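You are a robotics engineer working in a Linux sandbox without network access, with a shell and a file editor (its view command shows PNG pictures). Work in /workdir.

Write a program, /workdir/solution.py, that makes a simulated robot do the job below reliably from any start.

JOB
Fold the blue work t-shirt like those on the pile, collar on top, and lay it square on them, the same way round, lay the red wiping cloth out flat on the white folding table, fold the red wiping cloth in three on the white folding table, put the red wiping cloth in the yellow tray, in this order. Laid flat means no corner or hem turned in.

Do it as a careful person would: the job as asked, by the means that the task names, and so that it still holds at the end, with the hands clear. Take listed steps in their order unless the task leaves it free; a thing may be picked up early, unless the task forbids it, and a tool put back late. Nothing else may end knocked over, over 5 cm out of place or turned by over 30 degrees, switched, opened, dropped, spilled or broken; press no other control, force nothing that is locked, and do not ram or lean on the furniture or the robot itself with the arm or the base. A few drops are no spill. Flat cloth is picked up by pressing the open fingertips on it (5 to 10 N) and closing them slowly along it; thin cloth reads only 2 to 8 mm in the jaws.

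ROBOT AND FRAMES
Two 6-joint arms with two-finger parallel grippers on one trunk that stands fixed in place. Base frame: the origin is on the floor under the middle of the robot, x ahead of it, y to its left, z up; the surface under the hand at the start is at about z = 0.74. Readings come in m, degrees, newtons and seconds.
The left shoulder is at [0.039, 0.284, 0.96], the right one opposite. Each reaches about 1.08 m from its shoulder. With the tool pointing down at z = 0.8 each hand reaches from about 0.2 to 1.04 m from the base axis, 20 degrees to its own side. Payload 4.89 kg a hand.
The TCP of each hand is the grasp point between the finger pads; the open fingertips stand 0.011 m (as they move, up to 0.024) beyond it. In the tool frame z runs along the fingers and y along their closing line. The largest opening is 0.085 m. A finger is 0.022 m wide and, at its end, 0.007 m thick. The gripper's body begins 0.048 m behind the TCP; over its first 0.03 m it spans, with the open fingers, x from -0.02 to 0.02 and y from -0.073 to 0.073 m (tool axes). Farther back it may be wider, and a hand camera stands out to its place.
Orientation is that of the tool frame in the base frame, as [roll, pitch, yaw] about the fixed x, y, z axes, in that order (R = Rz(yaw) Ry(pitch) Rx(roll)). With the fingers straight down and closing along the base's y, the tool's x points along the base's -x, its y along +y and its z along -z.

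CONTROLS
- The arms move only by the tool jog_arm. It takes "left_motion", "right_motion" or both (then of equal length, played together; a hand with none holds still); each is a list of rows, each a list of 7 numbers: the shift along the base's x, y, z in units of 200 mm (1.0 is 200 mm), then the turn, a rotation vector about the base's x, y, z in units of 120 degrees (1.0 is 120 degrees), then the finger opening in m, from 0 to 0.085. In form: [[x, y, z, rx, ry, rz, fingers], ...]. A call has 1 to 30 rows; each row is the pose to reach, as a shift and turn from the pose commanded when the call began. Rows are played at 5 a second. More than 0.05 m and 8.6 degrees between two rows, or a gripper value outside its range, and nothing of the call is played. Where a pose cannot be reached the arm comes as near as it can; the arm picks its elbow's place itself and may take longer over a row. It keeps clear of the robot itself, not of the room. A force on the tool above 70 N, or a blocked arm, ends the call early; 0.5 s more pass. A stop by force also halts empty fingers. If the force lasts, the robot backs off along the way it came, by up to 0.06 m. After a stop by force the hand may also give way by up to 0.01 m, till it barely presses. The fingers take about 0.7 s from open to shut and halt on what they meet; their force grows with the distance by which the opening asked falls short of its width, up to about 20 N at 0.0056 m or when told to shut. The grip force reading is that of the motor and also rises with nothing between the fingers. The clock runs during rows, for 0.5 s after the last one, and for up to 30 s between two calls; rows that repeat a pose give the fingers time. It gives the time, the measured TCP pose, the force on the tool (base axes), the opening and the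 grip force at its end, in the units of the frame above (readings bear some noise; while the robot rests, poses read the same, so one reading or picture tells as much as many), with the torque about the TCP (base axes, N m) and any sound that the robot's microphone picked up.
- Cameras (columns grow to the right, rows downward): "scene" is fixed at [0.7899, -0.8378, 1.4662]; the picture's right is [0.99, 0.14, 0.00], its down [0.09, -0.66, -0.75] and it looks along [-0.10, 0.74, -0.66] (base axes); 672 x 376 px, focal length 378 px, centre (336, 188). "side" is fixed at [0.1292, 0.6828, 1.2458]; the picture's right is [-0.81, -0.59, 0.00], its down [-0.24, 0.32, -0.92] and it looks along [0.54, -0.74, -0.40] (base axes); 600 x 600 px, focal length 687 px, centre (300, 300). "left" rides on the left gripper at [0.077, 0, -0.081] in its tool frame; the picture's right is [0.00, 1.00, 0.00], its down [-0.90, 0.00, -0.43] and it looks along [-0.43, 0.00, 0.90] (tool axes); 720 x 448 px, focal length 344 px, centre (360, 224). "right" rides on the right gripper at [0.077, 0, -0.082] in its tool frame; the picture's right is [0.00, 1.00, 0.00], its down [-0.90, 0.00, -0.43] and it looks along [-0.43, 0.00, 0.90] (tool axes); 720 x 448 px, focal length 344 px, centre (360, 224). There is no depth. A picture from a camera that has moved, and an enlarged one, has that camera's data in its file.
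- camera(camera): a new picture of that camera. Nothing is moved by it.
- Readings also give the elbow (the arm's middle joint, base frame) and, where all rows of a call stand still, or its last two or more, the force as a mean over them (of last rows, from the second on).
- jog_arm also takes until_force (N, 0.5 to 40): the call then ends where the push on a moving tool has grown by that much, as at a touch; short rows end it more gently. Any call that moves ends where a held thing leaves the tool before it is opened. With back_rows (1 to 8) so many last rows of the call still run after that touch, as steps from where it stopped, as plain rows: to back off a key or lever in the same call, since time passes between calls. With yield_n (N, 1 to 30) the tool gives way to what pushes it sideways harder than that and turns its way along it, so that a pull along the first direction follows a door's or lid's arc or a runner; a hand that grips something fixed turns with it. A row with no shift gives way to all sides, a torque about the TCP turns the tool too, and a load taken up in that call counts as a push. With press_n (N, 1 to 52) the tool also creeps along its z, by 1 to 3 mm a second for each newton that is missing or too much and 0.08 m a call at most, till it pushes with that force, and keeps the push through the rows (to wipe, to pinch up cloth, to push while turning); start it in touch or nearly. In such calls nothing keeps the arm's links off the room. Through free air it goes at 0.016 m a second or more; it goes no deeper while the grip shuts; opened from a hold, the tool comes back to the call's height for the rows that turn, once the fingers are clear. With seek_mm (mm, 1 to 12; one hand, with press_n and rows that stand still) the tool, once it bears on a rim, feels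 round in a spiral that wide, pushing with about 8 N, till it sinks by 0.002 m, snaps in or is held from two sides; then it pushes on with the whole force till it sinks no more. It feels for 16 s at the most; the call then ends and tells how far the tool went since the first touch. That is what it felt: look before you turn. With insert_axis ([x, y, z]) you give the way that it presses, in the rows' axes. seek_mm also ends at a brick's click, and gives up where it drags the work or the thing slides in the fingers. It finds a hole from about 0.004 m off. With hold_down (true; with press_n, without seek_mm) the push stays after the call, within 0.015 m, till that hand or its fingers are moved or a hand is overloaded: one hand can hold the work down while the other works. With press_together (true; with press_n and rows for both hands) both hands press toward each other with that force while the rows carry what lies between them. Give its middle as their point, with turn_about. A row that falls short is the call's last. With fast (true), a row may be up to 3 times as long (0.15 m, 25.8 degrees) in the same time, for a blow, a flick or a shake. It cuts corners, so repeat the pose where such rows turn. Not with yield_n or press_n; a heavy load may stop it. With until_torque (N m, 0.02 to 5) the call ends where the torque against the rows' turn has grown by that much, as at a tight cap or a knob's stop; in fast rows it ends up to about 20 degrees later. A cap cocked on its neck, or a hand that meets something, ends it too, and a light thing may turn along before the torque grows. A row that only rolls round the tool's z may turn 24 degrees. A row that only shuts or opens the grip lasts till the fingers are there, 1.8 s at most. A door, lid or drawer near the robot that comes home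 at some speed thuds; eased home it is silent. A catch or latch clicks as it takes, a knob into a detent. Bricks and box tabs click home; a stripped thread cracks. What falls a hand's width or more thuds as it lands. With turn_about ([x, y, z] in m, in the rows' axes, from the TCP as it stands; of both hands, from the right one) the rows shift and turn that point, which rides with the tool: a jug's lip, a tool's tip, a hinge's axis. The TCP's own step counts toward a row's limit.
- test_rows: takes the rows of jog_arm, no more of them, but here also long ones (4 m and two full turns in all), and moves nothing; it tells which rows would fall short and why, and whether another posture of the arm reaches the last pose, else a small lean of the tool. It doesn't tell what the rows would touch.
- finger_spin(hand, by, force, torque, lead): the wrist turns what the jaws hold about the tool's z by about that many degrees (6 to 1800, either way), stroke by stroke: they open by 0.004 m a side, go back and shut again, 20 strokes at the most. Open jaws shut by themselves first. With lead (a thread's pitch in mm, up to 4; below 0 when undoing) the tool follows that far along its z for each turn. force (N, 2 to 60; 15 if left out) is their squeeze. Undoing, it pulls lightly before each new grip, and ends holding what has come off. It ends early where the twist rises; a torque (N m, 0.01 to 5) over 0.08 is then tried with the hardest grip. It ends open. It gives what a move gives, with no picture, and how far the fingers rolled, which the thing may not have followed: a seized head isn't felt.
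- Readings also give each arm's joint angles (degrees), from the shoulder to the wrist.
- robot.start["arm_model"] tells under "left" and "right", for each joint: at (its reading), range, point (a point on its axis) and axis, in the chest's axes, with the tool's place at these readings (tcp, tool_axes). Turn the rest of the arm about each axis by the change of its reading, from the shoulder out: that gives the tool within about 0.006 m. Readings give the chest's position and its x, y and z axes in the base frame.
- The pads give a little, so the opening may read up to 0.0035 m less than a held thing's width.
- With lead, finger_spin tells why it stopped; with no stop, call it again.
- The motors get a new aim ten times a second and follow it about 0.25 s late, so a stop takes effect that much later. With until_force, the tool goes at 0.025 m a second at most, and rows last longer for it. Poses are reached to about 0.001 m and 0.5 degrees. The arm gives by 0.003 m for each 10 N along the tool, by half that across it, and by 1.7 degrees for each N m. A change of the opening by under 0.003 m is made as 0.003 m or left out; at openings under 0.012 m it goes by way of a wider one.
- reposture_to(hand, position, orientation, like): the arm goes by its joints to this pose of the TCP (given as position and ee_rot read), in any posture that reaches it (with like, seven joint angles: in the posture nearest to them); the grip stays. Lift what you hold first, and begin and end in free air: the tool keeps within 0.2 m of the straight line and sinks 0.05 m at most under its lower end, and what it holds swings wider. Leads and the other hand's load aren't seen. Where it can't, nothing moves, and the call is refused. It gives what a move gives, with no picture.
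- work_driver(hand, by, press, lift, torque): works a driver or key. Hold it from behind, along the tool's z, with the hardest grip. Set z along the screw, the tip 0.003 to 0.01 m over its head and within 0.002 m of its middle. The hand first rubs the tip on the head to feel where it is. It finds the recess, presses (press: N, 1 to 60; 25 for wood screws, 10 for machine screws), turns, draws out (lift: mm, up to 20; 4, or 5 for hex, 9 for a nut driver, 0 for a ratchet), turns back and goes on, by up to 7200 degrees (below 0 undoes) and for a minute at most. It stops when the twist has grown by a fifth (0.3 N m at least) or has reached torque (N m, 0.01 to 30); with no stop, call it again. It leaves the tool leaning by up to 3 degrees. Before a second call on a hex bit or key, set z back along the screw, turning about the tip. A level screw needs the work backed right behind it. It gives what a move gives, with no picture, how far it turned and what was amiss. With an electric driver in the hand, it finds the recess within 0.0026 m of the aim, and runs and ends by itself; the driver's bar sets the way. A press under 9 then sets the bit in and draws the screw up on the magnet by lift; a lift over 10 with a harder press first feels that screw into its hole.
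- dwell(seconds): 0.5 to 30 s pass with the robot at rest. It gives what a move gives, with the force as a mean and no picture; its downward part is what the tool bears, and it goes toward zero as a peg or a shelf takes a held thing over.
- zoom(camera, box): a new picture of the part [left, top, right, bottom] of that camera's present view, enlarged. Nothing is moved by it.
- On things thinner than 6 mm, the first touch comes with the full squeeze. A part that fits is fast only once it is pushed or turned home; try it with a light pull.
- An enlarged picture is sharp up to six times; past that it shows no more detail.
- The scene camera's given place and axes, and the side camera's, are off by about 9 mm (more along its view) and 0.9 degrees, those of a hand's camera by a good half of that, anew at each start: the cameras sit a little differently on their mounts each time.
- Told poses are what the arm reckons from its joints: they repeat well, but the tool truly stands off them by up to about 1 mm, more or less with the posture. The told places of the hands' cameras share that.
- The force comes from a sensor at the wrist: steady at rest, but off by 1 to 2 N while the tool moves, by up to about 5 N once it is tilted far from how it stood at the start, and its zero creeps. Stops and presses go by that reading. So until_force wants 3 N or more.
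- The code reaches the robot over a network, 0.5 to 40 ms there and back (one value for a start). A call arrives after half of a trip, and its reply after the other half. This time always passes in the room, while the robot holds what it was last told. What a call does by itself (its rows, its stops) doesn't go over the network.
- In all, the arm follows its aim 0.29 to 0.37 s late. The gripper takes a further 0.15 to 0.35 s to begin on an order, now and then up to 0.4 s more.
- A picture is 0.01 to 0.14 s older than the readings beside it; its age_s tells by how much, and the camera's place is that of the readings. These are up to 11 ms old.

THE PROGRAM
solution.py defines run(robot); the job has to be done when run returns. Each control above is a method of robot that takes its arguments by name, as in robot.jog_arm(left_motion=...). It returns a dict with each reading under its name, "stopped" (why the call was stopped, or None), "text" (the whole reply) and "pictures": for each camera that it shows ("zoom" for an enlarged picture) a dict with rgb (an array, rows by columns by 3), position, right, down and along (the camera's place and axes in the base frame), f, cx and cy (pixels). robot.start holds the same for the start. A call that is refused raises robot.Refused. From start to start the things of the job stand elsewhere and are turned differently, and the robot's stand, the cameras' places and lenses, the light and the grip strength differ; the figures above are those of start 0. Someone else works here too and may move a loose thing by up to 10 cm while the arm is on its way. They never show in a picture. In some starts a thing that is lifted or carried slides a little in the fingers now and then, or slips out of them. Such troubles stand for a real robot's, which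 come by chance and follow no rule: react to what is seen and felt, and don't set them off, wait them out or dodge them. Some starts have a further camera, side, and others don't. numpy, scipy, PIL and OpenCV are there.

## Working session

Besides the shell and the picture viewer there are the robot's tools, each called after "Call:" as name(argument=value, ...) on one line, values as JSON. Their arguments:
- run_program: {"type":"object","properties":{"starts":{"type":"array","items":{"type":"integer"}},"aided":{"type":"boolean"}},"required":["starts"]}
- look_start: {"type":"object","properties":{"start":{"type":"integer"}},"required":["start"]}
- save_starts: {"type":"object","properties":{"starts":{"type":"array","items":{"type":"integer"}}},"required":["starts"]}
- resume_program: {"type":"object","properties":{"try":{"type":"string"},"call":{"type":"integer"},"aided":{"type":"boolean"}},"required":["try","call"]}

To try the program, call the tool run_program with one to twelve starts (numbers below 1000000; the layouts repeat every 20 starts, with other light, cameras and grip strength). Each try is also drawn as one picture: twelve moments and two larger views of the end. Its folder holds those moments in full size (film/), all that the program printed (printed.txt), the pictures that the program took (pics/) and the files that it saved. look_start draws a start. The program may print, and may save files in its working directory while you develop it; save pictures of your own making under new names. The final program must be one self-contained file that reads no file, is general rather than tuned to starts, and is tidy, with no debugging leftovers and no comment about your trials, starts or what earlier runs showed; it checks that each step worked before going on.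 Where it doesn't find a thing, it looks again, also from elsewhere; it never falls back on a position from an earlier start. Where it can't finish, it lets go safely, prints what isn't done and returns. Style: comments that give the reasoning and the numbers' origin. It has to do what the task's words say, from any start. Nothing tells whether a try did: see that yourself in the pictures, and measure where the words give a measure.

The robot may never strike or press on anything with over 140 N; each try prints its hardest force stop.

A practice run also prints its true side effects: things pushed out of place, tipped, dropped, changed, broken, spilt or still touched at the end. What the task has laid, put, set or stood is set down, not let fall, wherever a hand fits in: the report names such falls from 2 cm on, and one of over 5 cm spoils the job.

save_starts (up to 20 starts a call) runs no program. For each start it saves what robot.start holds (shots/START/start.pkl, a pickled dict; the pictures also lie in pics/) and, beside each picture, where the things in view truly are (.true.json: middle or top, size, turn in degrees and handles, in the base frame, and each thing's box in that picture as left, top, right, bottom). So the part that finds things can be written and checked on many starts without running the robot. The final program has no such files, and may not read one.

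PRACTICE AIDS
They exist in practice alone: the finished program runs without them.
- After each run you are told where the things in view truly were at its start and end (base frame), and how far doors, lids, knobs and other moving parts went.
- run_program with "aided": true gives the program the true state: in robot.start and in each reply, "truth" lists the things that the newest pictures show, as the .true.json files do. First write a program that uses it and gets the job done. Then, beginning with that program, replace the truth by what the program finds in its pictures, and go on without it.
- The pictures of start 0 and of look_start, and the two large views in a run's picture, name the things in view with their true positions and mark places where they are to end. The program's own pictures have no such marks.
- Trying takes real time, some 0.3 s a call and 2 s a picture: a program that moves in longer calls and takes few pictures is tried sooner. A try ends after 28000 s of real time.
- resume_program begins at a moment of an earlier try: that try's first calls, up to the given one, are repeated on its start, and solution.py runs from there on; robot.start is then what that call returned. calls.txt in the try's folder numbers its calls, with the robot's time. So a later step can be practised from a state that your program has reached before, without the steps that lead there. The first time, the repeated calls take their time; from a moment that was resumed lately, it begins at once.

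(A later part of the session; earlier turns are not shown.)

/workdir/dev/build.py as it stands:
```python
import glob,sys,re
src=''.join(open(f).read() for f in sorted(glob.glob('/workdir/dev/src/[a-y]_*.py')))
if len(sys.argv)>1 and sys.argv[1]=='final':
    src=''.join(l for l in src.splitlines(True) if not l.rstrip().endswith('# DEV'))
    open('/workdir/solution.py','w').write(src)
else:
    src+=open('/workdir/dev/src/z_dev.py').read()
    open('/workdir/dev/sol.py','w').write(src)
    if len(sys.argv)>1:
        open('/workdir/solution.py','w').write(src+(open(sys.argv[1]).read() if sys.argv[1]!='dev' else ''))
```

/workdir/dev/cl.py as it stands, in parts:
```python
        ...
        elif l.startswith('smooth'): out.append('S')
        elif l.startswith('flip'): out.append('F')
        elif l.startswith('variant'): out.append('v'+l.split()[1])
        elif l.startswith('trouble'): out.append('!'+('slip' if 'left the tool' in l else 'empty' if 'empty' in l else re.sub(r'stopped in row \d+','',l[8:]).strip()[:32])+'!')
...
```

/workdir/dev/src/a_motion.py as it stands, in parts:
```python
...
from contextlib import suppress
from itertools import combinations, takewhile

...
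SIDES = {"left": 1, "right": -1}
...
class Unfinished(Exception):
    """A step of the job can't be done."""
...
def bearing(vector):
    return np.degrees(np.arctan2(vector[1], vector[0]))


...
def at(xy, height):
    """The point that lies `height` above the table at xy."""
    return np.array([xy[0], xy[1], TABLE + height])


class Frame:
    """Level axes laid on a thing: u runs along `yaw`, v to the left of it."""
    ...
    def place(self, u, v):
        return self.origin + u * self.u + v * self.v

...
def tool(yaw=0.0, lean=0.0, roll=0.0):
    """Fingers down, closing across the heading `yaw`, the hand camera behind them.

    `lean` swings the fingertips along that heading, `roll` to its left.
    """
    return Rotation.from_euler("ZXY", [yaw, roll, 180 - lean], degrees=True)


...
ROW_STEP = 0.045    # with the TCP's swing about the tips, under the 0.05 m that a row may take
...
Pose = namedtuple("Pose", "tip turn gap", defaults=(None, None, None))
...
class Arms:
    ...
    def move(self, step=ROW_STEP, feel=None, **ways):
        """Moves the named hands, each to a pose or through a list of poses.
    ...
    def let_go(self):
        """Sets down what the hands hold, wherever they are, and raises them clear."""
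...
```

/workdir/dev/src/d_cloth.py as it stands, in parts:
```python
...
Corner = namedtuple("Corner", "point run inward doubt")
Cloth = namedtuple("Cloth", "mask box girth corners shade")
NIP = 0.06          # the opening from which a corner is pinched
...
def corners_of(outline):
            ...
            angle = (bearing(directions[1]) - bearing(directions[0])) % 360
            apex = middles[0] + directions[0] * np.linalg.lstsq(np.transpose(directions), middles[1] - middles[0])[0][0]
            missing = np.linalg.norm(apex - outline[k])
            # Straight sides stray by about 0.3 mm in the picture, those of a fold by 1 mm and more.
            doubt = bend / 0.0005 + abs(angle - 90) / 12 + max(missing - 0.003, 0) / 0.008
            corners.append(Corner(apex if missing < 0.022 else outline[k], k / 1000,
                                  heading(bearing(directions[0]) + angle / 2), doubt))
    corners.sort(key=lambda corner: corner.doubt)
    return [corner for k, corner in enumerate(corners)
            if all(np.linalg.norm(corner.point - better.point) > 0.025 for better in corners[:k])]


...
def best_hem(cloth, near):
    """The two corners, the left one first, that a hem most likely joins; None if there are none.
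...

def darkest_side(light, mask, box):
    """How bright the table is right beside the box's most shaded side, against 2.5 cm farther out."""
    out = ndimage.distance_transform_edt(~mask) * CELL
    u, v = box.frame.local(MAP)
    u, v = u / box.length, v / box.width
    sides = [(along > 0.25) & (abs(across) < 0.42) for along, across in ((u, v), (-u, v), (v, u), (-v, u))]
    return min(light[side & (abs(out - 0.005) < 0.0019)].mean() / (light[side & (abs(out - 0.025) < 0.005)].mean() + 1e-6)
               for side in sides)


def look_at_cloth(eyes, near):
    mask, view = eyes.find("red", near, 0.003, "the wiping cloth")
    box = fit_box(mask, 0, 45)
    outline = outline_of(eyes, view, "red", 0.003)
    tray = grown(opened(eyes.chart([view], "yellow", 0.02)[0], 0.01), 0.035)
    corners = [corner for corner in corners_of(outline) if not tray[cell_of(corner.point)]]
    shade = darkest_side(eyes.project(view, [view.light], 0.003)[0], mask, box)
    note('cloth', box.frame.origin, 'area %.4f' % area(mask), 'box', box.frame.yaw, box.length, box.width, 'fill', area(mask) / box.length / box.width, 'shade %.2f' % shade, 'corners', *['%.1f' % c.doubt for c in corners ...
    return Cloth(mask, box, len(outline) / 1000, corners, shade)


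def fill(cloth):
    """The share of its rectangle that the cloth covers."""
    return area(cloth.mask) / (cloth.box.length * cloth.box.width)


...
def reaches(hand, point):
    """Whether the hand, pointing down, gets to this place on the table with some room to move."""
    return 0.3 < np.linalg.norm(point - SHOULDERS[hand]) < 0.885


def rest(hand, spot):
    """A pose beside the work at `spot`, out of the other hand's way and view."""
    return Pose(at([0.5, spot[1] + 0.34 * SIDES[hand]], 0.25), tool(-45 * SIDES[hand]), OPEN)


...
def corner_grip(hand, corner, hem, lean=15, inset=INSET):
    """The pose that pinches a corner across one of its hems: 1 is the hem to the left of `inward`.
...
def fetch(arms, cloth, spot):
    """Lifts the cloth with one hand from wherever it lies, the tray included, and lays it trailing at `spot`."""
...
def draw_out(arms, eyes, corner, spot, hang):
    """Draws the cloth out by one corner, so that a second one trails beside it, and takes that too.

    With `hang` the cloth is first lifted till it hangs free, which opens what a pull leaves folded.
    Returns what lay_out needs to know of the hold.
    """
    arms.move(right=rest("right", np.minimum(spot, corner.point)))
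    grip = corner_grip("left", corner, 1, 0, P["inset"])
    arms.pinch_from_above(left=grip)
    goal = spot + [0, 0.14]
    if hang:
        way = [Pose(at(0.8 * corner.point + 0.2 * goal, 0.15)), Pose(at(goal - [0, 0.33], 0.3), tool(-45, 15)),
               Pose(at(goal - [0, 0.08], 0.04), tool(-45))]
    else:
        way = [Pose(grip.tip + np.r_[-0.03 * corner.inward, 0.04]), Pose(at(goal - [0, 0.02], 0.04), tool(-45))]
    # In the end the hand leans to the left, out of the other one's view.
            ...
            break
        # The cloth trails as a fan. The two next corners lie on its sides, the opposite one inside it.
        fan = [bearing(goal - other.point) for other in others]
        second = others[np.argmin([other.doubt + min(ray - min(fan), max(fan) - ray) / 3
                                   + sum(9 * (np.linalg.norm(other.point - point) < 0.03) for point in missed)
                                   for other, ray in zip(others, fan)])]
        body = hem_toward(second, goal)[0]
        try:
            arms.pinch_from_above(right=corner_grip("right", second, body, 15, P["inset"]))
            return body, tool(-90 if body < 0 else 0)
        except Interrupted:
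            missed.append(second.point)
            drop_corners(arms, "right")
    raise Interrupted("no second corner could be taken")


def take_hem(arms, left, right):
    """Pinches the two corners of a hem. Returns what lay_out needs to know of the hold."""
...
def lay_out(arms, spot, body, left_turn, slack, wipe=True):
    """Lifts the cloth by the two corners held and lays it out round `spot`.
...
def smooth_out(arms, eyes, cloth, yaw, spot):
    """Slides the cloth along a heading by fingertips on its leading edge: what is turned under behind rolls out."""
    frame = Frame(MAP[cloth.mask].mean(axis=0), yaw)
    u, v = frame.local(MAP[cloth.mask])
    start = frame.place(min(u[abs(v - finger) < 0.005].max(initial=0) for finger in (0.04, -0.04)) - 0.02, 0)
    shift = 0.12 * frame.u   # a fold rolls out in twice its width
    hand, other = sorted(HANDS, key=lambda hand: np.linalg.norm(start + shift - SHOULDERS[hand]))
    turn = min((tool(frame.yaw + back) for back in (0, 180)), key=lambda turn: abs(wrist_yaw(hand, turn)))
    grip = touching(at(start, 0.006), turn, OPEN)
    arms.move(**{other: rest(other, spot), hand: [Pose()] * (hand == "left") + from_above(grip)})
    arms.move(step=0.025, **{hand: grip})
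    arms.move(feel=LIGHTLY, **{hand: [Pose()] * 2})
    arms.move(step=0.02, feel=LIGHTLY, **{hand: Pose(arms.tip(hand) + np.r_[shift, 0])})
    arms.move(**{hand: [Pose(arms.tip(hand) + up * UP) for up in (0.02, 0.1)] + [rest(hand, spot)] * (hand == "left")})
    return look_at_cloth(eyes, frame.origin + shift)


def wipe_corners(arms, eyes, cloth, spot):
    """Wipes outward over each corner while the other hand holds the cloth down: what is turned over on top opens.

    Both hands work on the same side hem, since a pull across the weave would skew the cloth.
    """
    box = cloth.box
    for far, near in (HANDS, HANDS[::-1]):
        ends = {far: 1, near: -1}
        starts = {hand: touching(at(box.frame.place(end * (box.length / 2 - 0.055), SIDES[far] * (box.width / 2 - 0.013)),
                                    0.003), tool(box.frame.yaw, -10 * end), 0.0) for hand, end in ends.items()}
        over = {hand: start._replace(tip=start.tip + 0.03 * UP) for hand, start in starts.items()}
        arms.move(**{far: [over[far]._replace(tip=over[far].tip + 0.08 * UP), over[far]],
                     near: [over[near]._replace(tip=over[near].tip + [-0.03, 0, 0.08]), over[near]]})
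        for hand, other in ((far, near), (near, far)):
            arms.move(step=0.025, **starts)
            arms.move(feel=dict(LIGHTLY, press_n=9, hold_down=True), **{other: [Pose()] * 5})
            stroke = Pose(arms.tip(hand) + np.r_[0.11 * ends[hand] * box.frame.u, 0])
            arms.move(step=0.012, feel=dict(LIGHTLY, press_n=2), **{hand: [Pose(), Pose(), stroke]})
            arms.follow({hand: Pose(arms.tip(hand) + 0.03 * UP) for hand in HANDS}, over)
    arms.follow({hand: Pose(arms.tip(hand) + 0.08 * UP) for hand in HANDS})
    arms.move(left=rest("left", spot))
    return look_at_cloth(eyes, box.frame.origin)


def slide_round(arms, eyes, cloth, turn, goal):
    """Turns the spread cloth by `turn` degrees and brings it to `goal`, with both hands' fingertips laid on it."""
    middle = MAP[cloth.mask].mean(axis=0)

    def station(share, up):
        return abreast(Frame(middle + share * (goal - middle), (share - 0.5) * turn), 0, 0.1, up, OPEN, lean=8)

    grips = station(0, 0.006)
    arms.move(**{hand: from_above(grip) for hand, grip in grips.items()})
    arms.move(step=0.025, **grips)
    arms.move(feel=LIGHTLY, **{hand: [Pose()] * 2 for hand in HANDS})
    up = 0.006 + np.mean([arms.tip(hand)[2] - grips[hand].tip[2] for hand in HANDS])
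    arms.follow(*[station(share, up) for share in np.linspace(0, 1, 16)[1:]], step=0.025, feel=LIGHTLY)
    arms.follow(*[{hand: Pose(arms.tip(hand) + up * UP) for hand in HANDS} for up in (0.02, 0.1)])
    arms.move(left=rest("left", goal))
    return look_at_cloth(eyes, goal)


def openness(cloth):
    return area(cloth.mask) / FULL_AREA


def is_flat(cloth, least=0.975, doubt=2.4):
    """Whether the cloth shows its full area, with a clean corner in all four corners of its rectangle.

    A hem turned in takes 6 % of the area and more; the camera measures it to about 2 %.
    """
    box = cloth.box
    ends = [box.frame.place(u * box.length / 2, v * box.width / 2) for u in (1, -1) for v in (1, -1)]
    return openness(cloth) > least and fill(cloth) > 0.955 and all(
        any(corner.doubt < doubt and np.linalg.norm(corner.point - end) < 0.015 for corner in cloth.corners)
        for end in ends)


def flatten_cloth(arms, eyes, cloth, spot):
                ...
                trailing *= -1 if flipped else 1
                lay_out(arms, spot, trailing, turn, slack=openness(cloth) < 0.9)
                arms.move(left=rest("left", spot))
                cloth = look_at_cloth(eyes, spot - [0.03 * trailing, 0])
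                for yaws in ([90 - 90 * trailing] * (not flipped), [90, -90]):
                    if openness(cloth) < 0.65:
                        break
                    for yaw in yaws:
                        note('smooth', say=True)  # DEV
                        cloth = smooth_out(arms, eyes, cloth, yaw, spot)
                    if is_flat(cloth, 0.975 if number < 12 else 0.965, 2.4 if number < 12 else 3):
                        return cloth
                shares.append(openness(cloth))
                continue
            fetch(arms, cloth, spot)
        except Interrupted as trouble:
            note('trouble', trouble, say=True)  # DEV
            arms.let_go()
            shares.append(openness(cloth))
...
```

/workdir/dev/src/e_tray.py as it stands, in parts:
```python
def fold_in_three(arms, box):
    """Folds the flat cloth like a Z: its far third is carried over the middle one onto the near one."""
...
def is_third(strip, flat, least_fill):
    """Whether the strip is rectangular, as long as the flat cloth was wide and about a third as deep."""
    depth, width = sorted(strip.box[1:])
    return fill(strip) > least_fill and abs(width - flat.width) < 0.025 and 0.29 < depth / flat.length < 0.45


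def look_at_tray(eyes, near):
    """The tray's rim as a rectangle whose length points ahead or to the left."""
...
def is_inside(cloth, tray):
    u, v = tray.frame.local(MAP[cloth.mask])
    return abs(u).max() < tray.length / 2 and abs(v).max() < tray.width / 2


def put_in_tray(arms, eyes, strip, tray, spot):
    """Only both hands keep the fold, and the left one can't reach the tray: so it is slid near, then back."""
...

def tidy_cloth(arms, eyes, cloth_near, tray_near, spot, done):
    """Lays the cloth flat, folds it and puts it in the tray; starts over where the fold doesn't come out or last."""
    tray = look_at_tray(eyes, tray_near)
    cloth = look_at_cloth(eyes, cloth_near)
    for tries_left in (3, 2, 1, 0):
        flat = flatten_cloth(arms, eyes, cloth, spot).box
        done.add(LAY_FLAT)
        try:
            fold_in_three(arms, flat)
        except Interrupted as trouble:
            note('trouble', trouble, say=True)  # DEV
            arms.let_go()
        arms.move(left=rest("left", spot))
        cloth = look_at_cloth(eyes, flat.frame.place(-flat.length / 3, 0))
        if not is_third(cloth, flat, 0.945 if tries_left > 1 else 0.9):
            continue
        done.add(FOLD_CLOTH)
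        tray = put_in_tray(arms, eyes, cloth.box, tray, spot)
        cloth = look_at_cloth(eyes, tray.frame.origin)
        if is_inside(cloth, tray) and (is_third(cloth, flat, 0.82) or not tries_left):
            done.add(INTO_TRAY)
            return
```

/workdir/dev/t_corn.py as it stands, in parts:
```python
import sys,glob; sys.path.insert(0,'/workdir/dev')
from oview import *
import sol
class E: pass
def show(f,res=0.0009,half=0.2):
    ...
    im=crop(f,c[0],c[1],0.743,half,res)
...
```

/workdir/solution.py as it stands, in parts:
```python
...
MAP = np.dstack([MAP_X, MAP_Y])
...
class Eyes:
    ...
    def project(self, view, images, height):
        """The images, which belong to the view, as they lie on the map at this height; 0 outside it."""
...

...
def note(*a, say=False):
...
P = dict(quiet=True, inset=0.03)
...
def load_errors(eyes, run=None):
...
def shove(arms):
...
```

```bash
cd /workdir/dev; cp -r src src_bak4; python3 - <<'E'
import re
p='src/d_cloth.py'; s=open(p).read()
s=s.replace('Cloth = namedtuple("Cloth", "mask box girth corners shade")','Cloth = namedtuple("Cloth", "mask box girth corners")')
a=s.index('def darkest_side'); b=s.index('def look_at_cloth'); s=s[:a]+s[b:]
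s=s.replace('''    shade = darkest_side(eyes.project(view, [view.light], 0.003)[0], mask, box)\n''','')
s=s.replace("'shade %.2f' % shade","'shade 0'").replace('corners, shade)','corners)')
s=s.replace('corner_grip("left", corner, 1, 0, P["inset"])','corner_grip("left", corner, 1, 0, 0.03)').replace('body, 15, P["inset"])','body, 15, 0.03)')
a=s.index('def wipe_corners'); b=s.index('def slide_round')
s=s[:a]+'''def brush_corners(arms, eyes, cloth, end, spot):
    """Strokes the shut fingertips outward over the far (end 1) or near (-1) corners: tips turned up open."""
    box, strokes = cloth.box, {}
    for hand, side in SIDES.items():
        corner = box.frame.place(end * box.length / 2, side * box.width / 2)
        out = Frame(corner, box.frame.yaw + bearing((end, side)))
        turn = tool((out.yaw + 90) % 180 - 90)
        # At 3 mm the tips graze one layer and catch a second one.
        strokes[hand] = [Pose(at(out.place(along, 0), up), turn, 0.0)
                         for along, up in ((-0.07, 0.09), (-0.07, 0.03), (-0.07, 0.003), (0.04, 0.003), (0.04, 0.1))]
    note('brush', end, say=True)  # DEV
    for part, step in ((slice(2), ROW_STEP), (slice(2, 4), 0.015), (slice(4, 5), ROW_STEP)):
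        arms.move(step, **{hand: stroke[part] for hand, stroke in strokes.items()})
    arms.move(left=rest("left", spot))
    return look_at_cloth(eyes, box.frame.origin)


'''+s[b:]
s=s.replace('''    middle = MAP[cloth.mask].mean(axis=0)

    def station(share, up):''','''    middle = MAP[cloth.mask].mean(axis=0)
    note('round', turn, say=True)  # DEV

    def station(share, up):''')
s=s.replace('''    frame = Frame(MAP[cloth.mask].mean(axis=0), yaw)
''','''    note('smooth', say=True)  # DEV
    frame = Frame(MAP[cloth.mask].mean(axis=0), yaw)
''')
a=s.index('def is_flat')
s=s[:a]+'''def bad_corners(cloth, doubt=2.4):
    """The corners of the cloth's rectangle, as signs of u and v, at which no clean corner shows."""
    box = cloth.box
    clean = [corner.point for corner in cloth.corners if corner.doubt < doubt]
    return [(u, v) for u in (1, -1) for v in (1, -1) if not any(
        np.linalg.norm(point - box.frame.place(u * box.length / 2, v * box.width / 2)) < 0.015 for point in clean)]


def is_flat(cloth, strict=True):
    """Whether the cloth shows its full area, with a clean corner in all four corners of its rectangle.

    A hem turned in takes 6 % of the area and more; the camera measures it to about 2 %.
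    """
    least, doubt = (0.975, 2.4) if strict else (0.96, 3.0)
    return openness(cloth) > least and fill(cloth) > 0.955 and not bad_corners(cloth, doubt)


def touch_up(arms, eyes, cloth, spot, yaws, brush):
    """Smooths a laid cloth along its own axes till it is flat; with `brush`, tips left over are brushed."""
    for yaw in yaws:
        if openness(cloth) < 0.65:   # still doubled: only another lay helps
            return cloth
        cloth = smooth_out(arms, eyes, cloth, cloth.box.frame.yaw + yaw, spot)
        if is_flat(cloth):
            return cloth
    for end in (1, -1):
        if brush and openness(cloth) > 0.95 and any(u == end for u, _ in bad_corners(cloth)):
            cloth = brush_corners(arms, eyes, cloth, end, spot)
    return cloth


def flatten_cloth(arms, eyes, cloth, spot):
    """Lays the cloth out again and again till it is flat. Returns it as it lies in the end."""
    trailing, shares, remedies = 0, [], cycle(("flip", "turn"))
    for number in range(16):
        folded, remedy = openness(cloth) < 0.7, None
        # Two lays, one from either end, have brought nothing: folds are caught in the grips, or creased.
        if (len(shares) > 2 and shares[-1] < shares[-3] + 0.02
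                or folded and len(shares) > 1 and abs(shares[-1] - shares[-2]) < 0.01):
            remedy, shares = "hang" if folded else next(remedies), []
            note('remedy', remedy)  # DEV
        try:
            if remedy == "turn":   # so that the side hems are taken next
                cloth = slide_round(arms, eyes, cloth, np.copysign(90, cloth.box.frame.yaw) - cloth.box.frame.yaw, spot)
            # The hem that trailed in the last lay is the next to be taken, so that every corner gets its turn.
            pair = None if remedy == "hang" else best_hem(cloth, cloth.box.frame.origin + [0.14 * trailing, 0])
            corners = [corner for corner in cloth.corners[:3] if reaches("left", corner.point)]
            if pair or corners:
                trailing, turn = take_hem(arms, *pair) if pair else draw_out(arms, eyes, corners[0], spot, number > 0)
                # Trailing the other way, the cloth comes to lie on its other face, with the creases on top.
                flipped = bool(remedy == "flip" and pair)
                trailing *= -1 if flipped else 1
                lay_out(arms, spot, trailing, turn, slack=openness(cloth) < 0.9, wipe=not flipped)
                arms.move(left=rest("left", spot))
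                cloth = look_at_cloth(eyes, spot - [0.03 * trailing, 0])
                yaws = [90 - 90 * trailing] * (not flipped) + [90, -90]
                cloth = touch_up(arms, eyes, cloth, spot, yaws, brush=number > 1)
                if is_flat(cloth, strict=number < 8):
                    break
                shares.append(openness(cloth))
                continue
            fetch(arms, cloth, spot)
        except Interrupted as trouble:
            note('trouble', trouble, say=True)  # DEV
            arms.let_go()
            shares.append(openness(cloth))
        arms.move(left=rest("left", spot))
        cloth = look_at_cloth(eyes, spot)
    return cloth


def square_up(arms, eyes, cloth, spot):
    """Slides the flat cloth to `spot` with its long sides pointing ahead, so that it is folded across them."""
    for _ in range(3):
        box = cloth.box
        turn = -box.frame.yaw + np.copysign(90, box.frame.yaw) * (box.length < box.width)
        if abs(turn) < 5 and np.linalg.norm(box.frame.origin - spot) < 0.035:
            break
        cloth = slide_round(arms, eyes, cloth, turn, spot)
    return cloth
'''
open(p,'w').write(s)

p='src/a_motion.py'; s=open(p).read()
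s=s.replace('from itertools import combinations, takewhile','from itertools import combinations, cycle, takewhile')
open(p,'w').write(s)

p='src/e_tray.py'; s=open(p).read()
a=s.index('def tidy_cloth')
s=s[:a]+'''def tidy_cloth(arms, eyes, cloth_near, tray_near, spot, done):
    """Lays the cloth flat, folds it and puts it in the tray; starts over where the fold doesn't come out or last."""
    tray = look_at_tray(eyes, tray_near)
    cloth = look_at_cloth(eyes, cloth_near)
    for tries_left in (2, 1, 0):
        done -= {FOLD_CLOTH, INTO_TRAY}
        cloth = flatten_cloth(arms, eyes, cloth, spot)
        if is_flat(cloth, strict=False):
            done.add(LAY_FLAT)
        elif openness(cloth) < 0.9:
            raise Unfinished("the wiping cloth doesn't come open")
        try:
            # From 0.06 m left of the middle on, the left hand also reaches a tray that stands beside the cloth.
            cloth = square_up(arms, eyes, cloth, np.array([spot[0], max(spot[1], 0.06)]))
            if tries_left and openness(cloth) < 0.94:
                continue
            fold_in_three(arms, cloth.box)
        except Interrupted as trouble:
            note('trouble', trouble, say=True)  # DEV
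            arms.let_go()
        arms.move(left=rest("left", spot))
        flat = cloth.box
        cloth = look_at_cloth(eyes, flat.frame.place(-flat.length / 3, 0))
        if not is_third(cloth, flat, 0.88):
            continue
        done.add(FOLD_CLOTH)
        tray = put_in_tray(arms, eyes, cloth.box, tray, spot)
        cloth = look_at_cloth(eyes, tray.frame.origin)
        if is_inside(cloth, tray):
            done.add(INTO_TRAY)
            if is_third(cloth, flat, 0.82):
                return
        done.discard(FOLD_CLOTH)
'''
open(p,'w').write(s)

p='cl.py'; s=open(p).read()
s=s.replace("        elif l.startswith('flip'): out.append('F')\n","        elif l.startswith('remedy'): out.append('<'+l.split()[1]+'>')\n        elif l.startswith('brush'): out.append('B'+l.split()[1])\n        elif l.startswith('round'): out.append('R%d'%float(l.split()[1]))\n")
open(p,'w').write(s)
E
cat > e3.py <<'E'

@guarded
def run(arms, eyes):
    load_errors(eyes)
    tx,ty=shove(arms)
    spot = np.array([max(0.55,tx-0.067), np.clip(0,ty-0.15,ty+0.05)])
    done = set()
    tidy_cloth(arms, eyes, np.array([tx-0.12, ty-0.37]), np.array([tx+0.16, ty-0.53]), spot, done)
    print(len(done))
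E
python3 build.py e3.py && python3 -c "import ast;ast.parse(open('/workdir/solution.py').read())"; python3 -m pyflakes /workdir/solution.py 2>&1 | head
```

```text
python3.13: No module named pyflakes
```

Call:
run_program(starts=[24,25,26,27,28,29,30,31,32,33,34,35], aided=true)

```text
start 24: the program ran to its end; ended at 892 s after 399 calls; force stops 0; side effects: none; picture: runs/072_start24/film.png
truly, at the start (base frame, m): blue work t-shirt middle [0.618, 0.16, 0.742], its own corners (two of the hem, then the upper outer ends) [[0.251, 0.409, 0.742], [0.251, -0.089, 0.742], [0.801, -0.202, 0.741], [0.8, 0.522, 0.741]], the middle of its top edge [0.931, 0.16, 0.742], 100% lying open; red wiping cloth middle [0.482, -0.21, 0.757], its own corners [[0.422, -0.155, 0.741], [0.376, -0.246, 0.741], [0.614, -0.257, 0.773], [0.478, -0.1, 0.741]], 33% lying open; white folding table top [0.605, 0.163, 0.74], turned 90.0 degrees; wiper tray top [0.755, -0.345, 0.744], turned -90.0 degrees; yellow tray middle [0.755, -0.345, 0.755], turned -90.0 degrees; green lead middle [0.471, -0.61, 0.743]; green plug middle [0.361, -0.578, 0.747], turned 90.0 degrees
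truly, at the end (base frame, m): blue work t-shirt middle [0.796, 0.559, 0.782], its own corners (two of the hem, then the upper outer ends) [[0.727, 0.547, 0.741], [0.8, 0.608, 0.741], [0.858, 0.589, 0.741], [0.732, 0.683, 0.741]], the middle of its top edge [0.909, 0.567, 0.749], 13% lying open; red wiping cloth middle [0.77, -0.378, 0.751], its own corners [[0.634, -0.354, 0.746], [0.893, -0.32, 0.747], [0.902, -0.423, 0.745], [0.651, -0.404, 0.746]], 32% lying open; white folding table top [0.605, 0.163, 0.74], turned 90.0 degrees; wiper tray top [0.768, -0.387, 0.744], turned -84.0 degrees; folded blue t-shirt middle [0.448, 0.61, 0.769], turned -91.0 degrees; folded blue t-shirt middle [0.454, 0.616, 0.75], turned -93.0 degrees; yellow tray middle [0.768, -0.387, 0.755], turned -84.0 degrees
3

start 25: the program ran to its end; ended at 291 s after 132 calls; force stops 0; side effects: none; picture: runs/072_start25/film.png
truly, at the start (base frame, m): blue work t-shirt middle [0.618, 0.16, 0.742], its own corners (two of the hem, then the upper outer ends) [[0.251, 0.409, 0.742], [0.251, -0.089, 0.742], [0.801, -0.202, 0.741], [0.8, 0.522, 0.741]], the middle of its top edge [0.931, 0.16, 0.742], 100% lying open; red wiping cloth middle [0.482, -0.21, 0.757], its own corners [[0.422, -0.155, 0.741], [0.376, -0.246, 0.741], [0.614, -0.257, 0.773], [0.478, -0.1, 0.741]], 33% lying open; white folding table top [0.605, 0.163, 0.74], turned 90.0 degrees; wiper tray top [0.755, -0.345, 0.744], turned -90.0 degrees; yellow tray middle [0.755, -0.345, 0.755], turned -90.0 degrees; green lead middle [0.471, -0.61, 0.743]; folded blue t-shirt middle [0.434, 0.584, 0.769], turned -88.0 degrees; folded blue t-shirt middle [0.44, 0.59, 0.75], turned -91.0 degrees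; green plug middle [0.361, -0.578, 0.747], turned 90.0 degrees
truly, at the end (base frame, m): blue work t-shirt middle [0.809, 0.555, 0.776], its own corners (two of the hem, then the upper outer ends) [[0.698, 0.486, 0.761], [0.757, 0.465, 0.744], [0.818, 0.534, 0.758], [0.808, 0.678, 0.745]], the middle of its top edge [0.956, 0.545, 0.755], 26% lying open; red wiping cloth middle [0.754, -0.33, 0.751], its own corners [[0.883, -0.288, 0.747], [0.625, -0.297, 0.748], [0.623, -0.39, 0.745], [0.873, -0.393, 0.76]], 36% lying open; white folding table top [0.605, 0.163, 0.74], turned 90.0 degrees; wiper tray top [0.755, -0.346, 0.744], turned -91.0 degrees; folded blue t-shirt middle [0.434, 0.584, 0.769], turned -88.0 degrees; folded blue t-shirt middle [0.44, 0.59, 0.75], turned -91.0 degrees; yellow tray middle [0.755, -0.346, 0.755], turned -91.0 degrees
3

start 26: the program ran to its end; ended at 200 s after 94 calls; force stops 0; side effects: none; picture: runs/072_start26/film.png
truly, at the start (base frame, m): blue work t-shirt middle [0.618, 0.16, 0.742], its own corners (two of the hem, then the upper outer ends) [[0.251, 0.409, 0.742], [0.251, -0.089, 0.742], [0.8, -0.202, 0.741], [0.8, 0.522, 0.741]], the middle of its top edge [0.932, 0.16, 0.742], 100% lying open; red wiping cloth middle [0.481, -0.21, 0.757], its own corners [[0.422, -0.155, 0.741], [0.376, -0.246, 0.741], [0.612, -0.251, 0.773], [0.479, -0.102, 0.741]], 33% lying open; white folding table top [0.605, 0.162, 0.74], turned 90.0 degrees; wiper tray top [0.776, -0.336, 0.744], turned -89.0 degrees; yellow tray middle [0.776, -0.336, 0.755], turned -89.0 degrees; green lead middle [0.471, -0.61, 0.743]
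truly, at the end (base frame, m): blue work t-shirt middle [0.814, 0.553, 0.781], its own corners (two of the hem, then the upper outer ends) [[0.719, 0.588, 0.741], [0.816, 0.548, 0.744], [0.895, 0.515, 0.741], [0.834, 0.664, 0.741]], the middle of its top edge [0.801, 0.617, 0.76], 13% lying open; red wiping cloth middle [0.78, -0.333, 0.746], its own corners [[0.647, -0.392, 0.745], [0.909, -0.393, 0.747], [0.91, -0.286, 0.75], [0.648, -0.286, 0.747]], 39% lying open; white folding table top [0.605, 0.162, 0.74], turned 90.0 degrees; wiper tray top [0.776, -0.337, 0.744], turned -90.0 degrees; folded blue t-shirt middle [0.449, 0.606, 0.769], turned -89.0 degrees; folded blue t-shirt middle [0.454, 0.612, 0.75], turned -91.0 degrees; yellow tray middle [0.776, -0.337, 0.755], turned -90.0 degrees
3

start 27: the program ran to its end; ended at 223 s after 96 calls; force stops 0; side effects: none; picture: runs/072_start27/film.png
truly, at the start (base frame, m): blue work t-shirt middle [0.618, 0.21, 0.742], its own corners (two of the hem, then the upper outer ends) [[0.251, 0.459, 0.742], [0.251, -0.039, 0.742], [0.8, -0.152, 0.741], [0.8, 0.572, 0.741]], the middle of its top edge [0.932, 0.21, 0.742], 100% lying open; red wiping cloth middle [0.482, -0.16, 0.757], its own corners [[0.422, -0.105, 0.741], [0.376, -0.196, 0.741], [0.614, -0.207, 0.773], [0.478, -0.05, 0.741]], 33% lying open; white folding table top [0.605, 0.212, 0.74], turned 90.0 degrees; wiper tray top [0.755, -0.295, 0.744], turned -90.0 degrees; yellow tray middle [0.755, -0.295, 0.755], turned -90.0 degrees
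truly, at the end (base frame, m): blue work t-shirt middle [0.807, 0.615, 0.781], its own corners (two of the hem, then the upper outer ends) [[0.761, 0.597, 0.747], [0.834, 0.635, 0.742], [0.858, 0.59, 0.741], [0.765, 0.752, 0.741]], the middle of its top edge [0.87, 0.613, 0.75], 14% lying open; red wiping cloth middle [0.758, -0.292, 0.748], its own corners [[0.626, -0.346, 0.745], [0.891, -0.348, 0.745], [0.887, -0.252, 0.762], [0.626, -0.241, 0.746]], 39% lying open; white folding table top [0.605, 0.212, 0.74], turned 90.0 degrees; wiper tray top [0.754, -0.297, 0.744], turned -91.0 degrees; folded blue t-shirt middle [0.438, 0.648, 0.769], turned -85.0 degrees; folded blue t-shirt middle [0.443, 0.655, 0.75], turned -87.0 degrees; yellow tray middle [0.754, -0.297, 0.755], turned -91.0 degrees
3

start 28: the program ran to its end; ended at 250 s after 114 calls; force stops 0; side effects: none; picture: runs/072_start28/film.png
truly, at the start (base frame, m): blue work t-shirt middle [0.618, 0.06, 0.742], its own corners (two of the hem, then the upper outer ends) [[0.251, 0.309, 0.742], [0.251, -0.189, 0.742], [0.801, -0.302, 0.741], [0.8, 0.422, 0.741]], the middle of its top edge [0.931, 0.06, 0.742], 100% lying open; red wiping cloth middle [0.482, -0.31, 0.757], its own corners [[0.422, -0.255, 0.741], [0.376, -0.346, 0.741], [0.614, -0.357, 0.773], [0.478, -0.2, 0.741]], 33% lying open; white folding table top [0.605, 0.063, 0.74], turned 90.0 degrees; wiper tray top [0.755, -0.445, 0.744], turned -90.0 degrees; yellow tray middle [0.755, -0.445, 0.755], turned -90.0 degrees; green plug middle [0.361, -0.678, 0.747], turned 90.0 degrees; green lead middle [0.471, -0.71, 0.743]
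truly, at the end (base frame, m): blue work t-shirt middle [0.805, 0.459, 0.782], its own corners (two of the hem, then the upper outer ends) [[0.764, 0.426, 0.741], [0.846, 0.531, 0.75], [0.842, 0.48, 0.741], [0.734, 0.583, 0.741]], the middle of its top edge [0.879, 0.451, 0.757], 14% lying open; red wiping cloth middle [0.755, -0.447, 0.747], its own corners [[0.886, -0.4, 0.748], [0.623, -0.398, 0.751], [0.623, -0.507, 0.745], [0.883, -0.508, 0.745]], 39% lying open; white folding table top [0.605, 0.063, 0.74], turned 90.0 degrees; wiper tray top [0.755, -0.448, 0.744], turned -90.0 degrees; folded blue t-shirt middle [0.445, 0.474, 0.769], turned -86.0 degrees; folded blue t-shirt middle [0.45, 0.481, 0.75], turned -89.0 degrees; yellow tray middle [0.755, -0.448, 0.755], turned -90.0 degrees
3

start 29: the program ran to its end; ended at 200 s after 82 calls; force stops 0; side effects: none; picture: runs/072_start29/film.png
truly, at the start (base frame, m): blue work t-shirt middle [0.568, 0.11, 0.742], its own corners (two of the hem, then the upper outer ends) [[0.201, 0.359, 0.742], [0.201, -0.139, 0.742], [0.751, -0.252, 0.741], [0.75, 0.472, 0.741]], the middle of its top edge [0.881, 0.11, 0.742], 100% lying open; red wiping cloth middle [0.433, -0.259, 0.756], its own corners [[0.372, -0.206, 0.741], [0.326, -0.296, 0.741], [0.564, -0.299, 0.741], [0.429, -0.152, 0.741]], 34% lying open; white folding table top [0.555, 0.113, 0.74], turned 90.0 degrees; wiper tray top [0.762, -0.474, 0.744], turned 5.0 degrees; yellow tray middle [0.762, -0.474, 0.755], turned 5.0 degrees; green lead middle [0.421, -0.66, 0.743]; green plug middle [0.311, -0.628, 0.747], turned 90.0 degrees
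truly, at the end (base frame, m): blue work t-shirt middle [0.702, 0.493, 0.772], its own corners (two of the hem, then the upper outer ends) [[0.714, 0.485, 0.741], [0.793, 0.579, 0.741], [0.781, 0.541, 0.741], [0.678, 0.61, 0.741]], the middle of its top edge [0.818, 0.498, 0.759], 18% lying open; red wiping cloth middle [0.763, -0.473, 0.746], its own corners [[0.693, -0.345, 0.745], [0.716, -0.609, 0.745], [0.82, -0.595, 0.749], [0.798, -0.336, 0.746]], 39% lying open; white folding table top [0.555, 0.113, 0.74], turned 90.0 degrees; wiper tray top [0.763, -0.475, 0.744], turned 5.0 degrees; folded blue t-shirt middle [0.393, 0.532, 0.769], turned -89.0 degrees; folded blue t-shirt middle [0.399, 0.538, 0.75], turned -91.0 degrees; yellow tray middle [0.763, -0.475, 0.755], turned 5.0 degrees
3

start 30: the program ran to its end; ended at 351 s after 148 calls; force stops 0; side effects: none; picture: runs/072_start30/film.png
truly, at the start (base frame, m): blue work t-shirt middle [0.668, 0.16, 0.742], its own corners (two of the hem, then the upper outer ends) [[0.301, 0.409, 0.742], [0.301, -0.089, 0.742], [0.85, -0.202, 0.741], [0.85, 0.522, 0.741]], the middle of its top edge [0.982, 0.16, 0.742], 100% lying open; red wiping cloth middle [0.532, -0.21, 0.757], its own corners [[0.472, -0.155, 0.741], [0.426, -0.246, 0.741], [0.664, -0.257, 0.773], [0.528, -0.1, 0.741]], 33% lying open; white folding table top [0.655, 0.162, 0.74], turned 90.0 degrees; wiper tray top [0.805, -0.345, 0.744], turned -90.0 degrees; yellow tray middle [0.805, -0.345, 0.755], turned -90.0 degrees; green lead middle [0.521, -0.61, 0.743]; green plug middle [0.411, -0.578, 0.747], turned 90.0 degrees; green plug middle [0.411, -0.642, 0.747], turned 90.0 degrees
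truly, at the end (base frame, m): blue work t-shirt middle [0.818, 0.563, 0.782], its own corners (two of the hem, then the upper outer ends) [[0.774, 0.556, 0.741], [0.845, 0.62, 0.741], [0.86, 0.567, 0.741], [0.79, 0.696, 0.741]], the middle of its top edge [0.898, 0.568, 0.752], 12% lying open; red wiping cloth middle [0.809, -0.339, 0.748], its own corners [[0.68, -0.407, 0.745], [0.942, -0.365, 0.745], [0.938, -0.293, 0.764], [0.693, -0.297, 0.747]], 36% lying open; white folding table top [0.655, 0.162, 0.74], turned 90.0 degrees; wiper tray top [0.805, -0.346, 0.744], turned -89.0 degrees; folded blue t-shirt middle [0.49, 0.573, 0.769], turned -86.0 degrees; folded blue t-shirt middle [0.495, 0.58, 0.75], turned -88.0 degrees
3

start 31: the program ran to its end; ended at 1177 s after 521 calls; force stops 0; side effects: none; picture: runs/072_start31/film.png
truly, at the start (base frame, m): blue work t-shirt middle [0.568, 0.16, 0.742], its own corners (two of the hem, then the upper outer ends) [[0.201, 0.409, 0.742], [0.201, -0.089, 0.742], [0.75, -0.202, 0.741], [0.75, 0.522, 0.741]], the middle of its top edge [0.882, 0.16, 0.742], 100% lying open; red wiping cloth middle [0.433, -0.21, 0.756], its own corners [[0.372, -0.156, 0.741], [0.326, -0.246, 0.741], [0.564, -0.249, 0.741], [0.429, -0.102, 0.741]], 34% lying open; white folding table top [0.555, 0.162, 0.74], turned 90.0 degrees; wiper tray top [0.735, -0.417, 0.744], turned -94.0 degrees; yellow tray middle [0.735, -0.417, 0.755], turned -94.0 degrees
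truly, at the end (base frame, m): blue work t-shirt middle [0.76, 0.563, 0.78], its own corners (two of the hem, then the upper outer ends) [[0.722, 0.525, 0.741], [0.783, 0.608, 0.741], [0.809, 0.558, 0.741], [0.662, 0.671, 0.741]], the middle of its top edge [0.829, 0.58, 0.742], 14% lying open; red wiping cloth middle [0.718, -0.413, 0.754], its own corners [[0.61, -0.37, 0.773], [0.823, -0.388, 0.787], [0.854, -0.455, 0.745], [0.597, -0.464, 0.745]], 32% lying open; white folding table top [0.555, 0.162, 0.74], turned 90.0 degrees; wiper tray top [0.722, -0.425, 0.744], turned -94.0 degrees; folded blue t-shirt middle [0.4, 0.606, 0.769], turned -87.0 degrees; folded blue t-shirt middle [0.406, 0.613, 0.75], turned -89.0 degrees; yellow tray middle [0.722, -0.425, 0.755], turned -94.0 degrees
3

start 32: the program ran to its end; ended at 1957 s after 900 calls; force stops 0; side effects: none; picture: runs/072_start32/film.png
truly, at the start (base frame, m): blue work t-shirt middle [0.718, 0.21, 0.742], its own corners (two of the hem, then the upper outer ends) [[0.351, 0.459, 0.742], [0.351, -0.039, 0.742], [0.9, -0.152, 0.741], [0.9, 0.572, 0.741]], the middle of its top edge [1.032, 0.21, 0.742], 100% lying open; red wiping cloth middle [0.582, -0.16, 0.757], its own corners [[0.522, -0.105, 0.741], [0.476, -0.196, 0.741], [0.714, -0.207, 0.773], [0.578, -0.05, 0.741]], 33% lying open; white folding table top [0.705, 0.212, 0.74], turned 90.0 degrees; wiper tray top [0.855, -0.295, 0.744], turned -90.0 degrees; yellow tray middle [0.855, -0.295, 0.755], turned -90.0 degrees; green plug middle [0.461, -0.528, 0.747], turned 90.0 degrees; green lead middle [0.571, -0.56, 0.743]
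truly, at the end (base frame, m): blue work t-shirt middle [0.82, 0.607, 0.785], its own corners (two of the hem, then the upper outer ends) [[0.811, 0.622, 0.741], [0.843, 0.663, 0.753], [0.845, 0.606, 0.741], [0.823, 0.765, 0.741]], the middle of its top edge [0.903, 0.594, 0.755], 12% lying open; red wiping cloth middle [0.778, 0.07, 0.745], its own corners [[0.859, 0.208, 0.741], [0.699, 0.106, 0.745], [0.635, -0.048, 0.747], [0.831, -0.075, 0.741]], 70% lying open; white folding table top [0.705, 0.212, 0.74], turned 90.0 degrees; wiper tray top [0.818, -0.325, 0.744], turned -98.0 degrees; folded blue t-shirt middle [0.539, 0.655, 0.769], turned -90.0 degrees; folded blue t-shirt middle [0.545, 0.661, 0.75], turned -93.0 degrees
run:1316 | tidy_cloth:1200 Unfinished("the wiping cloth doesn't come open")

start 33: the program ran to its end; ended at 277 s after 117 calls; force stops 0; side effects: none; picture: runs/072_start33/film.png
truly, at the start (base frame, m): blue work t-shirt middle [0.568, 0.11, 0.742], its own corners (two of the hem, then the upper outer ends) [[0.201, 0.359, 0.742], [0.201, -0.139, 0.742], [0.751, -0.252, 0.741], [0.75, 0.472, 0.741]], the middle of its top edge [0.881, 0.11, 0.742], 100% lying open; red wiping cloth middle [0.433, -0.259, 0.756], its own corners [[0.372, -0.206, 0.741], [0.326, -0.296, 0.741], [0.564, -0.299, 0.741], [0.429, -0.152, 0.741]], 34% lying open; white folding table top [0.555, 0.113, 0.74], turned 90.0 degrees; wiper tray top [0.774, -0.465, 0.744], turned -177.0 degrees; yellow tray middle [0.774, -0.465, 0.755], turned -177.0 degrees; green lead middle [0.421, -0.66, 0.743]; green plug middle [0.311, -0.628, 0.747], turned 90.0 degrees
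truly, at the end (base frame, m): blue work t-shirt middle [0.751, 0.512, 0.775], its own corners (two of the hem, then the upper outer ends) [[0.646, 0.441, 0.743], [0.695, 0.416, 0.753], [0.784, 0.47, 0.754], [0.693, 0.602, 0.743]], the middle of its top edge [0.9, 0.566, 0.76], 25% lying open; red wiping cloth middle [0.786, -0.473, 0.754], its own corners [[0.729, -0.346, 0.745], [0.734, -0.605, 0.746], [0.811, -0.599, 0.754], [0.825, -0.339, 0.751]], 31% lying open; white folding table top [0.555, 0.113, 0.74], turned 90.0 degrees; wiper tray top [0.775, -0.467, 0.744], turned -177.0 degrees; folded blue t-shirt middle [0.379, 0.543, 0.769], turned -89.0 degrees; folded blue t-shirt middle [0.385, 0.549, 0.75], turned -92.0 degrees; yellow tray middle [0.775, -0.467, 0.755], turned -177.0 degrees
3

start 34: the program ran to its end; ended at 258 s after 114 calls; force stops 0; side effects: none; picture: runs/072_start34/film.png
truly, at the start (base frame, m): blue work t-shirt middle [0.718, 0.16, 0.742], its own corners (two of the hem, then the upper outer ends) [[0.351, 0.409, 0.742], [0.351, -0.089, 0.742], [0.901, -0.202, 0.741], [0.9, 0.522, 0.741]], the middle of its top edge [1.031, 0.16, 0.742], 100% lying open; red wiping cloth middle [0.583, -0.209, 0.756], its own corners [[0.522, -0.156, 0.741], [0.476, -0.246, 0.741], [0.714, -0.249, 0.741], [0.579, -0.102, 0.741]], 34% lying open; white folding table top [0.705, 0.163, 0.74], turned 90.0 degrees; wiper tray top [0.883, -0.418, 0.744], turned 87.0 degrees; green plug middle [0.461, -0.578, 0.747], turned 90.0 degrees; green lead middle [0.571, -0.61, 0.743]; yellow tray middle [0.883, -0.418, 0.755], turned 87.0 degrees
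truly, at the end (base frame, m): blue work t-shirt middle [0.821, 0.552, 0.784], its own corners (two of the hem, then the upper outer ends) [[0.764, 0.491, 0.741], [0.833, 0.583, 0.747], [0.896, 0.54, 0.741], [0.77, 0.674, 0.741]], the middle of its top edge [0.901, 0.585, 0.753], 15% lying open; red wiping cloth middle [0.87, -0.41, 0.753], its own corners [[0.721, -0.457, 0.745], [0.978, -0.451, 0.745], [1.002, -0.408, 0.745], [0.746, -0.356, 0.745]], 39% lying open; white folding table top [0.705, 0.163, 0.74], turned 90.0 degrees; wiper tray top [0.875, -0.419, 0.744], turned 86.0 degrees; folded blue t-shirt middle [0.555, 0.613, 0.769], turned -89.0 degrees; folded blue t-shirt middle [0.56, 0.619, 0.75], turned -92.0 degrees
3

start 35: the program ran to its end; ended at 320 s after 136 calls; force stops 0; side effects: none; picture: runs/072_start35/film.png
truly, at the start (base frame, m): blue work t-shirt middle [0.668, 0.21, 0.742], its own corners (two of the hem, then the upper outer ends) [[0.301, 0.459, 0.742], [0.301, -0.039, 0.742], [0.851, -0.152, 0.741], [0.85, 0.572, 0.741]], the middle of its top edge [0.981, 0.21, 0.742], 100% lying open; red wiping cloth middle [0.533, -0.159, 0.756], its own corners [[0.472, -0.106, 0.741], [0.426, -0.196, 0.741], [0.664, -0.199, 0.741], [0.529, -0.052, 0.741]], 34% lying open; white folding table top [0.655, 0.213, 0.74], turned 90.0 degrees; wiper tray top [0.847, -0.373, 0.744], turned 18.0 degrees; green lead middle [0.521, -0.56, 0.743]; green plug middle [0.411, -0.528, 0.747], turned 90.0 degrees; yellow tray middle [0.847, -0.373, 0.755], turned 18.0 degrees; green plug middle [0.411, -0.592, 0.747], turned 90.0 degrees
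truly, at the end (base frame, m): blue work t-shirt middle [0.748, 0.583, 0.777], its own corners (two of the hem, then the upper outer ends) [[0.757, 0.575, 0.742], [0.834, 0.67, 0.742], [0.846, 0.617, 0.741], [0.766, 0.732, 0.741]], the middle of its top edge [0.882, 0.595, 0.764], 19% lying open; red wiping cloth middle [0.846, -0.373, 0.747], its own corners [[0.752, -0.268, 0.753], [0.85, -0.486, 0.745], [0.933, -0.485, 0.75], [0.849, -0.235, 0.748]], 38% lying open; white folding table top [0.655, 0.213, 0.74], turned 90.0 degrees; wiper tray top [0.846, -0.374, 0.744], turned 19.0 degrees; folded blue t-shirt middle [0.514, 0.665, 0.769], turned -89.0 degrees; folded blue t-shirt middle [0.52, 0.671, 0.75], turned -92.0 degrees
3
```

```bash
cd /workdir; python3 dev/cl.py runs/072_start*; python3 dev/build.py; cat dev/seq.py dev/mont.py
```

```text
start24 242 323 L-15 403 L-15 478 L-16 466 L-16 483 <hang> 294f73 L+26 385 L-18 491 L-17 511 S 534 S 572 S 576 L+16 661 S 664 S 663 S 665 L-19 642 S 682 S 723 S 703 L+18 753c3.3(14) S 753c3.6(14) S 754c3.1(15) S 753c3.5(14) B1 760c3.4(8) L-21 724 S 747c3.4(20) S 743c3.3(19) S 745c3.2(19) B1 753c-(13) L+21 756c3.4(11) S 758c3.7(11) S 760c3.2(11) S 752c-(12) B1 725 <flip> L-21 629 S 662 S 664 L+20 749c3.8(44) S 757c1.9(15) R-77 755c2.1(19) 284f95 284f95 g10/7 228f88
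start25 244 360 L+23 654 S 729c3.2(64) S 729c5.6(66) S 735c2.7(57) L-21 756c1.7(12) S 762c1.3(11) R83 761c1.7(12) R6 760c1.6(13) 287f96 288f96 g7/7 g7/4 g8/13 264f92
start26 237 330 L+24 600 S 720 S 751c1.1(4) R-76 749c2.0(7) 284f96 285f96 g7/8 268f97
start27 244 320 L-15 544 S 580 S 634 S 751c1.0(6) R19 751c1.6(9) 297f97 297f96 g8/8 272f94
start28 242 324 L+19 529 S 659 S 743c0.7(9) S 745c0.7(9) L-21 752c0.9(9) S 753c1.0(6) R86 752c1.4(5) 286f96 286f96 g7/8 272f97
start29 248 L-19 656 S 743c2.5(10) S 749c1.8(9) R0 749c2.0(9) 287f97 287f97 g8/7 271f97
start30 243 322 L+19 380 !empty! 404 <hang> 364 L+29 324 L+28 420 L-19 737c1.9(14) S 747c1.8(11) R-85 747c2.3(7) R-8 751c2.4(10) 291f96 292f96 g8/10 254f90
start31 248 L-16 514 S 604 S 665 S 757c1.2(8) R-6 756c0.9(7) 289f98 288f96 g7/3 g7/6 g7/14 245f75 211 !slip! 220 220 L-22 434 L-24 360 L-25 379 <hang> 222 226f55 L-39 215 287f68 L+30 266f50 220f58 L-15 422 L+17 720 S 751c2.3(14) R-9 743c2.5(17) 254f90 254f90 g4/3 g6/16 g16/5 213f92 196 338 L-20 608 S 670 S 670 S 670 L+17 750c4.4(22) S 760c3.9(19) S 759c4.2(19) S 759c4.0(19) B1 760c3.2(19) B-1 767c3.6(24) L-17 766c5.3(43) S 767c5.1(42) S 763c4.8(44) S 766c5.0(42) B1 764c2.6(26) B-1 771c3.1(23) L+17 690 S 761c2.8(17) S 760c2.8(18) S 759c3.1(18) B1 765c2.3(16) R-11 763c2.9(18) 253f91 254f91 g4/9 g9/12 223f84
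start32 242 368 L+23 673 S 680 S 690 S 686 L-21 630 S 730c1.4(36) S 732c1.6(41) S 728c1.4(50) L+21 698 S 699 S 699 S 695 <flip> L+21 503 S 508 S 507 L-22 717 S 739c2.4(14) S 738c3.3(14) S 741c2.6(15) B1 745c2.8(8) B-1 749c2.0(7) R-81 756c1.7(8) R-12 755c1.5(9) 290f97 291f97 g10/7 g5/13 g4/8 223f76 200 257 L-21 357 !a pose was out of reach! 356 <hang> 334 L+25 500 S 503 S 501 S 515 L-20 676 S 748c1.3(17) R90 746c2.1(17) R8 744c2.1(17) 288f94 289f94 g7/5 g6/11 g6/6 193 237f66 279f68 L-19 288 283f59 L-19 531 S 499 S 563 S 575 L-18 562 S 574 S 582 S 575 L+17 720 S 742c4.6(42) S 739c4.0(46) S 745c3.8(40) B-1 756c3.3(31) L-18 751c3.9(13) S 761c4.0(17) S 756c4.9(16) S 756c3.4(17) B-1 761c5.5(18) L+18 742c3.5(40) S 752c5.7(19) S 752c6.0(19) S 750c6.8(20) B1 735c-(16) B-1 757c4.1(24) <flip> L+18 654 S 661 S 667 L-17 695 S 697 S 696 S 752c7.5(38) B1 754c6.6(32) L+18 765c5.2(24) S 763c5.6(24) S 764c5.8(24) S 726c8.6(30) L+18 729c6.3(38) S 749c4.0(31) S 750c3.3(31) S 748c9.9(28) B1 764c4.6(26) <turn> R90 750c6.8(27) L-20 740c5.0(26) S 741c5.8(26) S 741c5.3(26) S 742c-(33) B1 642 389 L+28 482 L+23 446 <hang> 361 L+29 329 L-20 504 S 506 S 504 S 543
start33 248 L-19 657 S 673 S 673 S 668 L+15 718 S 765c1.6(6) R1 765c1.5(7) 290f97 291f96 g4/8 g6/7 g8/7 225f91
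start34 246 L-18 680 S 739c1.7(11) S 743c1.4(9) S 745c1.9(11) L+17 751c1.1(5) S 753c0.9(5) R1 749c0.9(5) 282f97 283f97 g6/7 g3/13 g7/11 283f90
start35 246 L-17 566 S 654 S 655 S 659 L-17 596 S 667 S 672 S 665 L+15 749c1.6(10) S 749c1.9(10) R0 750c1.7(10) 282f95 282f95 g8/8 261f94
"""seq.py COLS RES HALF run [first [last]]: the cloth's looks of a run in order"""
import sys,glob; sys.path.insert(0,'/workdir/dev')
from t_corn import *
import io,contextlib
ims=[]
for a in sys.argv[4:]:
    d,*r=a.split(':'); got=[]
    for f in sorted(glob.glob('/workdir/runs/'+d+'/pics/*right.png')):
        p=load(f)
        if abs(p['position'][2]-1.28)<0.004 and not f.endswith('000_right.png'): got.append(f)
    got=got[int(r[0]):int(r[1])] if r else got
    for f in got:
        try:
            with contextlib.redirect_stdout(io.StringIO()): ims.append(show(f,float(sys.argv[2]),float(sys.argv[3])))
        except Exception as e: pass
sheet(ims,int(sys.argv[1]))
import sys,cv2,numpy as np,glob,os
def mont(files,out,cols=3,w=640,gain=True):
    ims=[]
    for f in files:
        im=cv2.imread(f); 
        if gain:
            im=(255*(im/255.)**0.75).astype(np.uint8)
        im=cv2.resize(im,(w,int(im.shape[0]*w/im.shape[1])),interpolation=cv2.INTER_AREA)
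        lab=os.path.basename(f)[:-4]
        if len(set(os.path.dirname(x) for x in files))>1: lab=f.split('/')[1][:14]+' '+lab
        cv2.putText(im,lab,(4,16),0,0.5,(0,255,255),1); ims.append(im)
    rows=[]
    for i in range(0,len(ims),cols):
        r=ims[i:i+cols]; h=max(x.shape[0] for x in r)
        r=[np.pad(x,((0,h-x.shape[0]),(0,0),(0,0))) for x in r]
        while len(r)<cols and len(ims)>cols: r.append(r[0]*0)
        rows.append(np.hstack(r))
    cv2.imwrite(out,np.vstack(rows))
if __name__=='__main__':
    mont(sys.argv[3:],'/workdir/dev/m.png',int(sys.argv[1]),int(sys.argv[2]))
```

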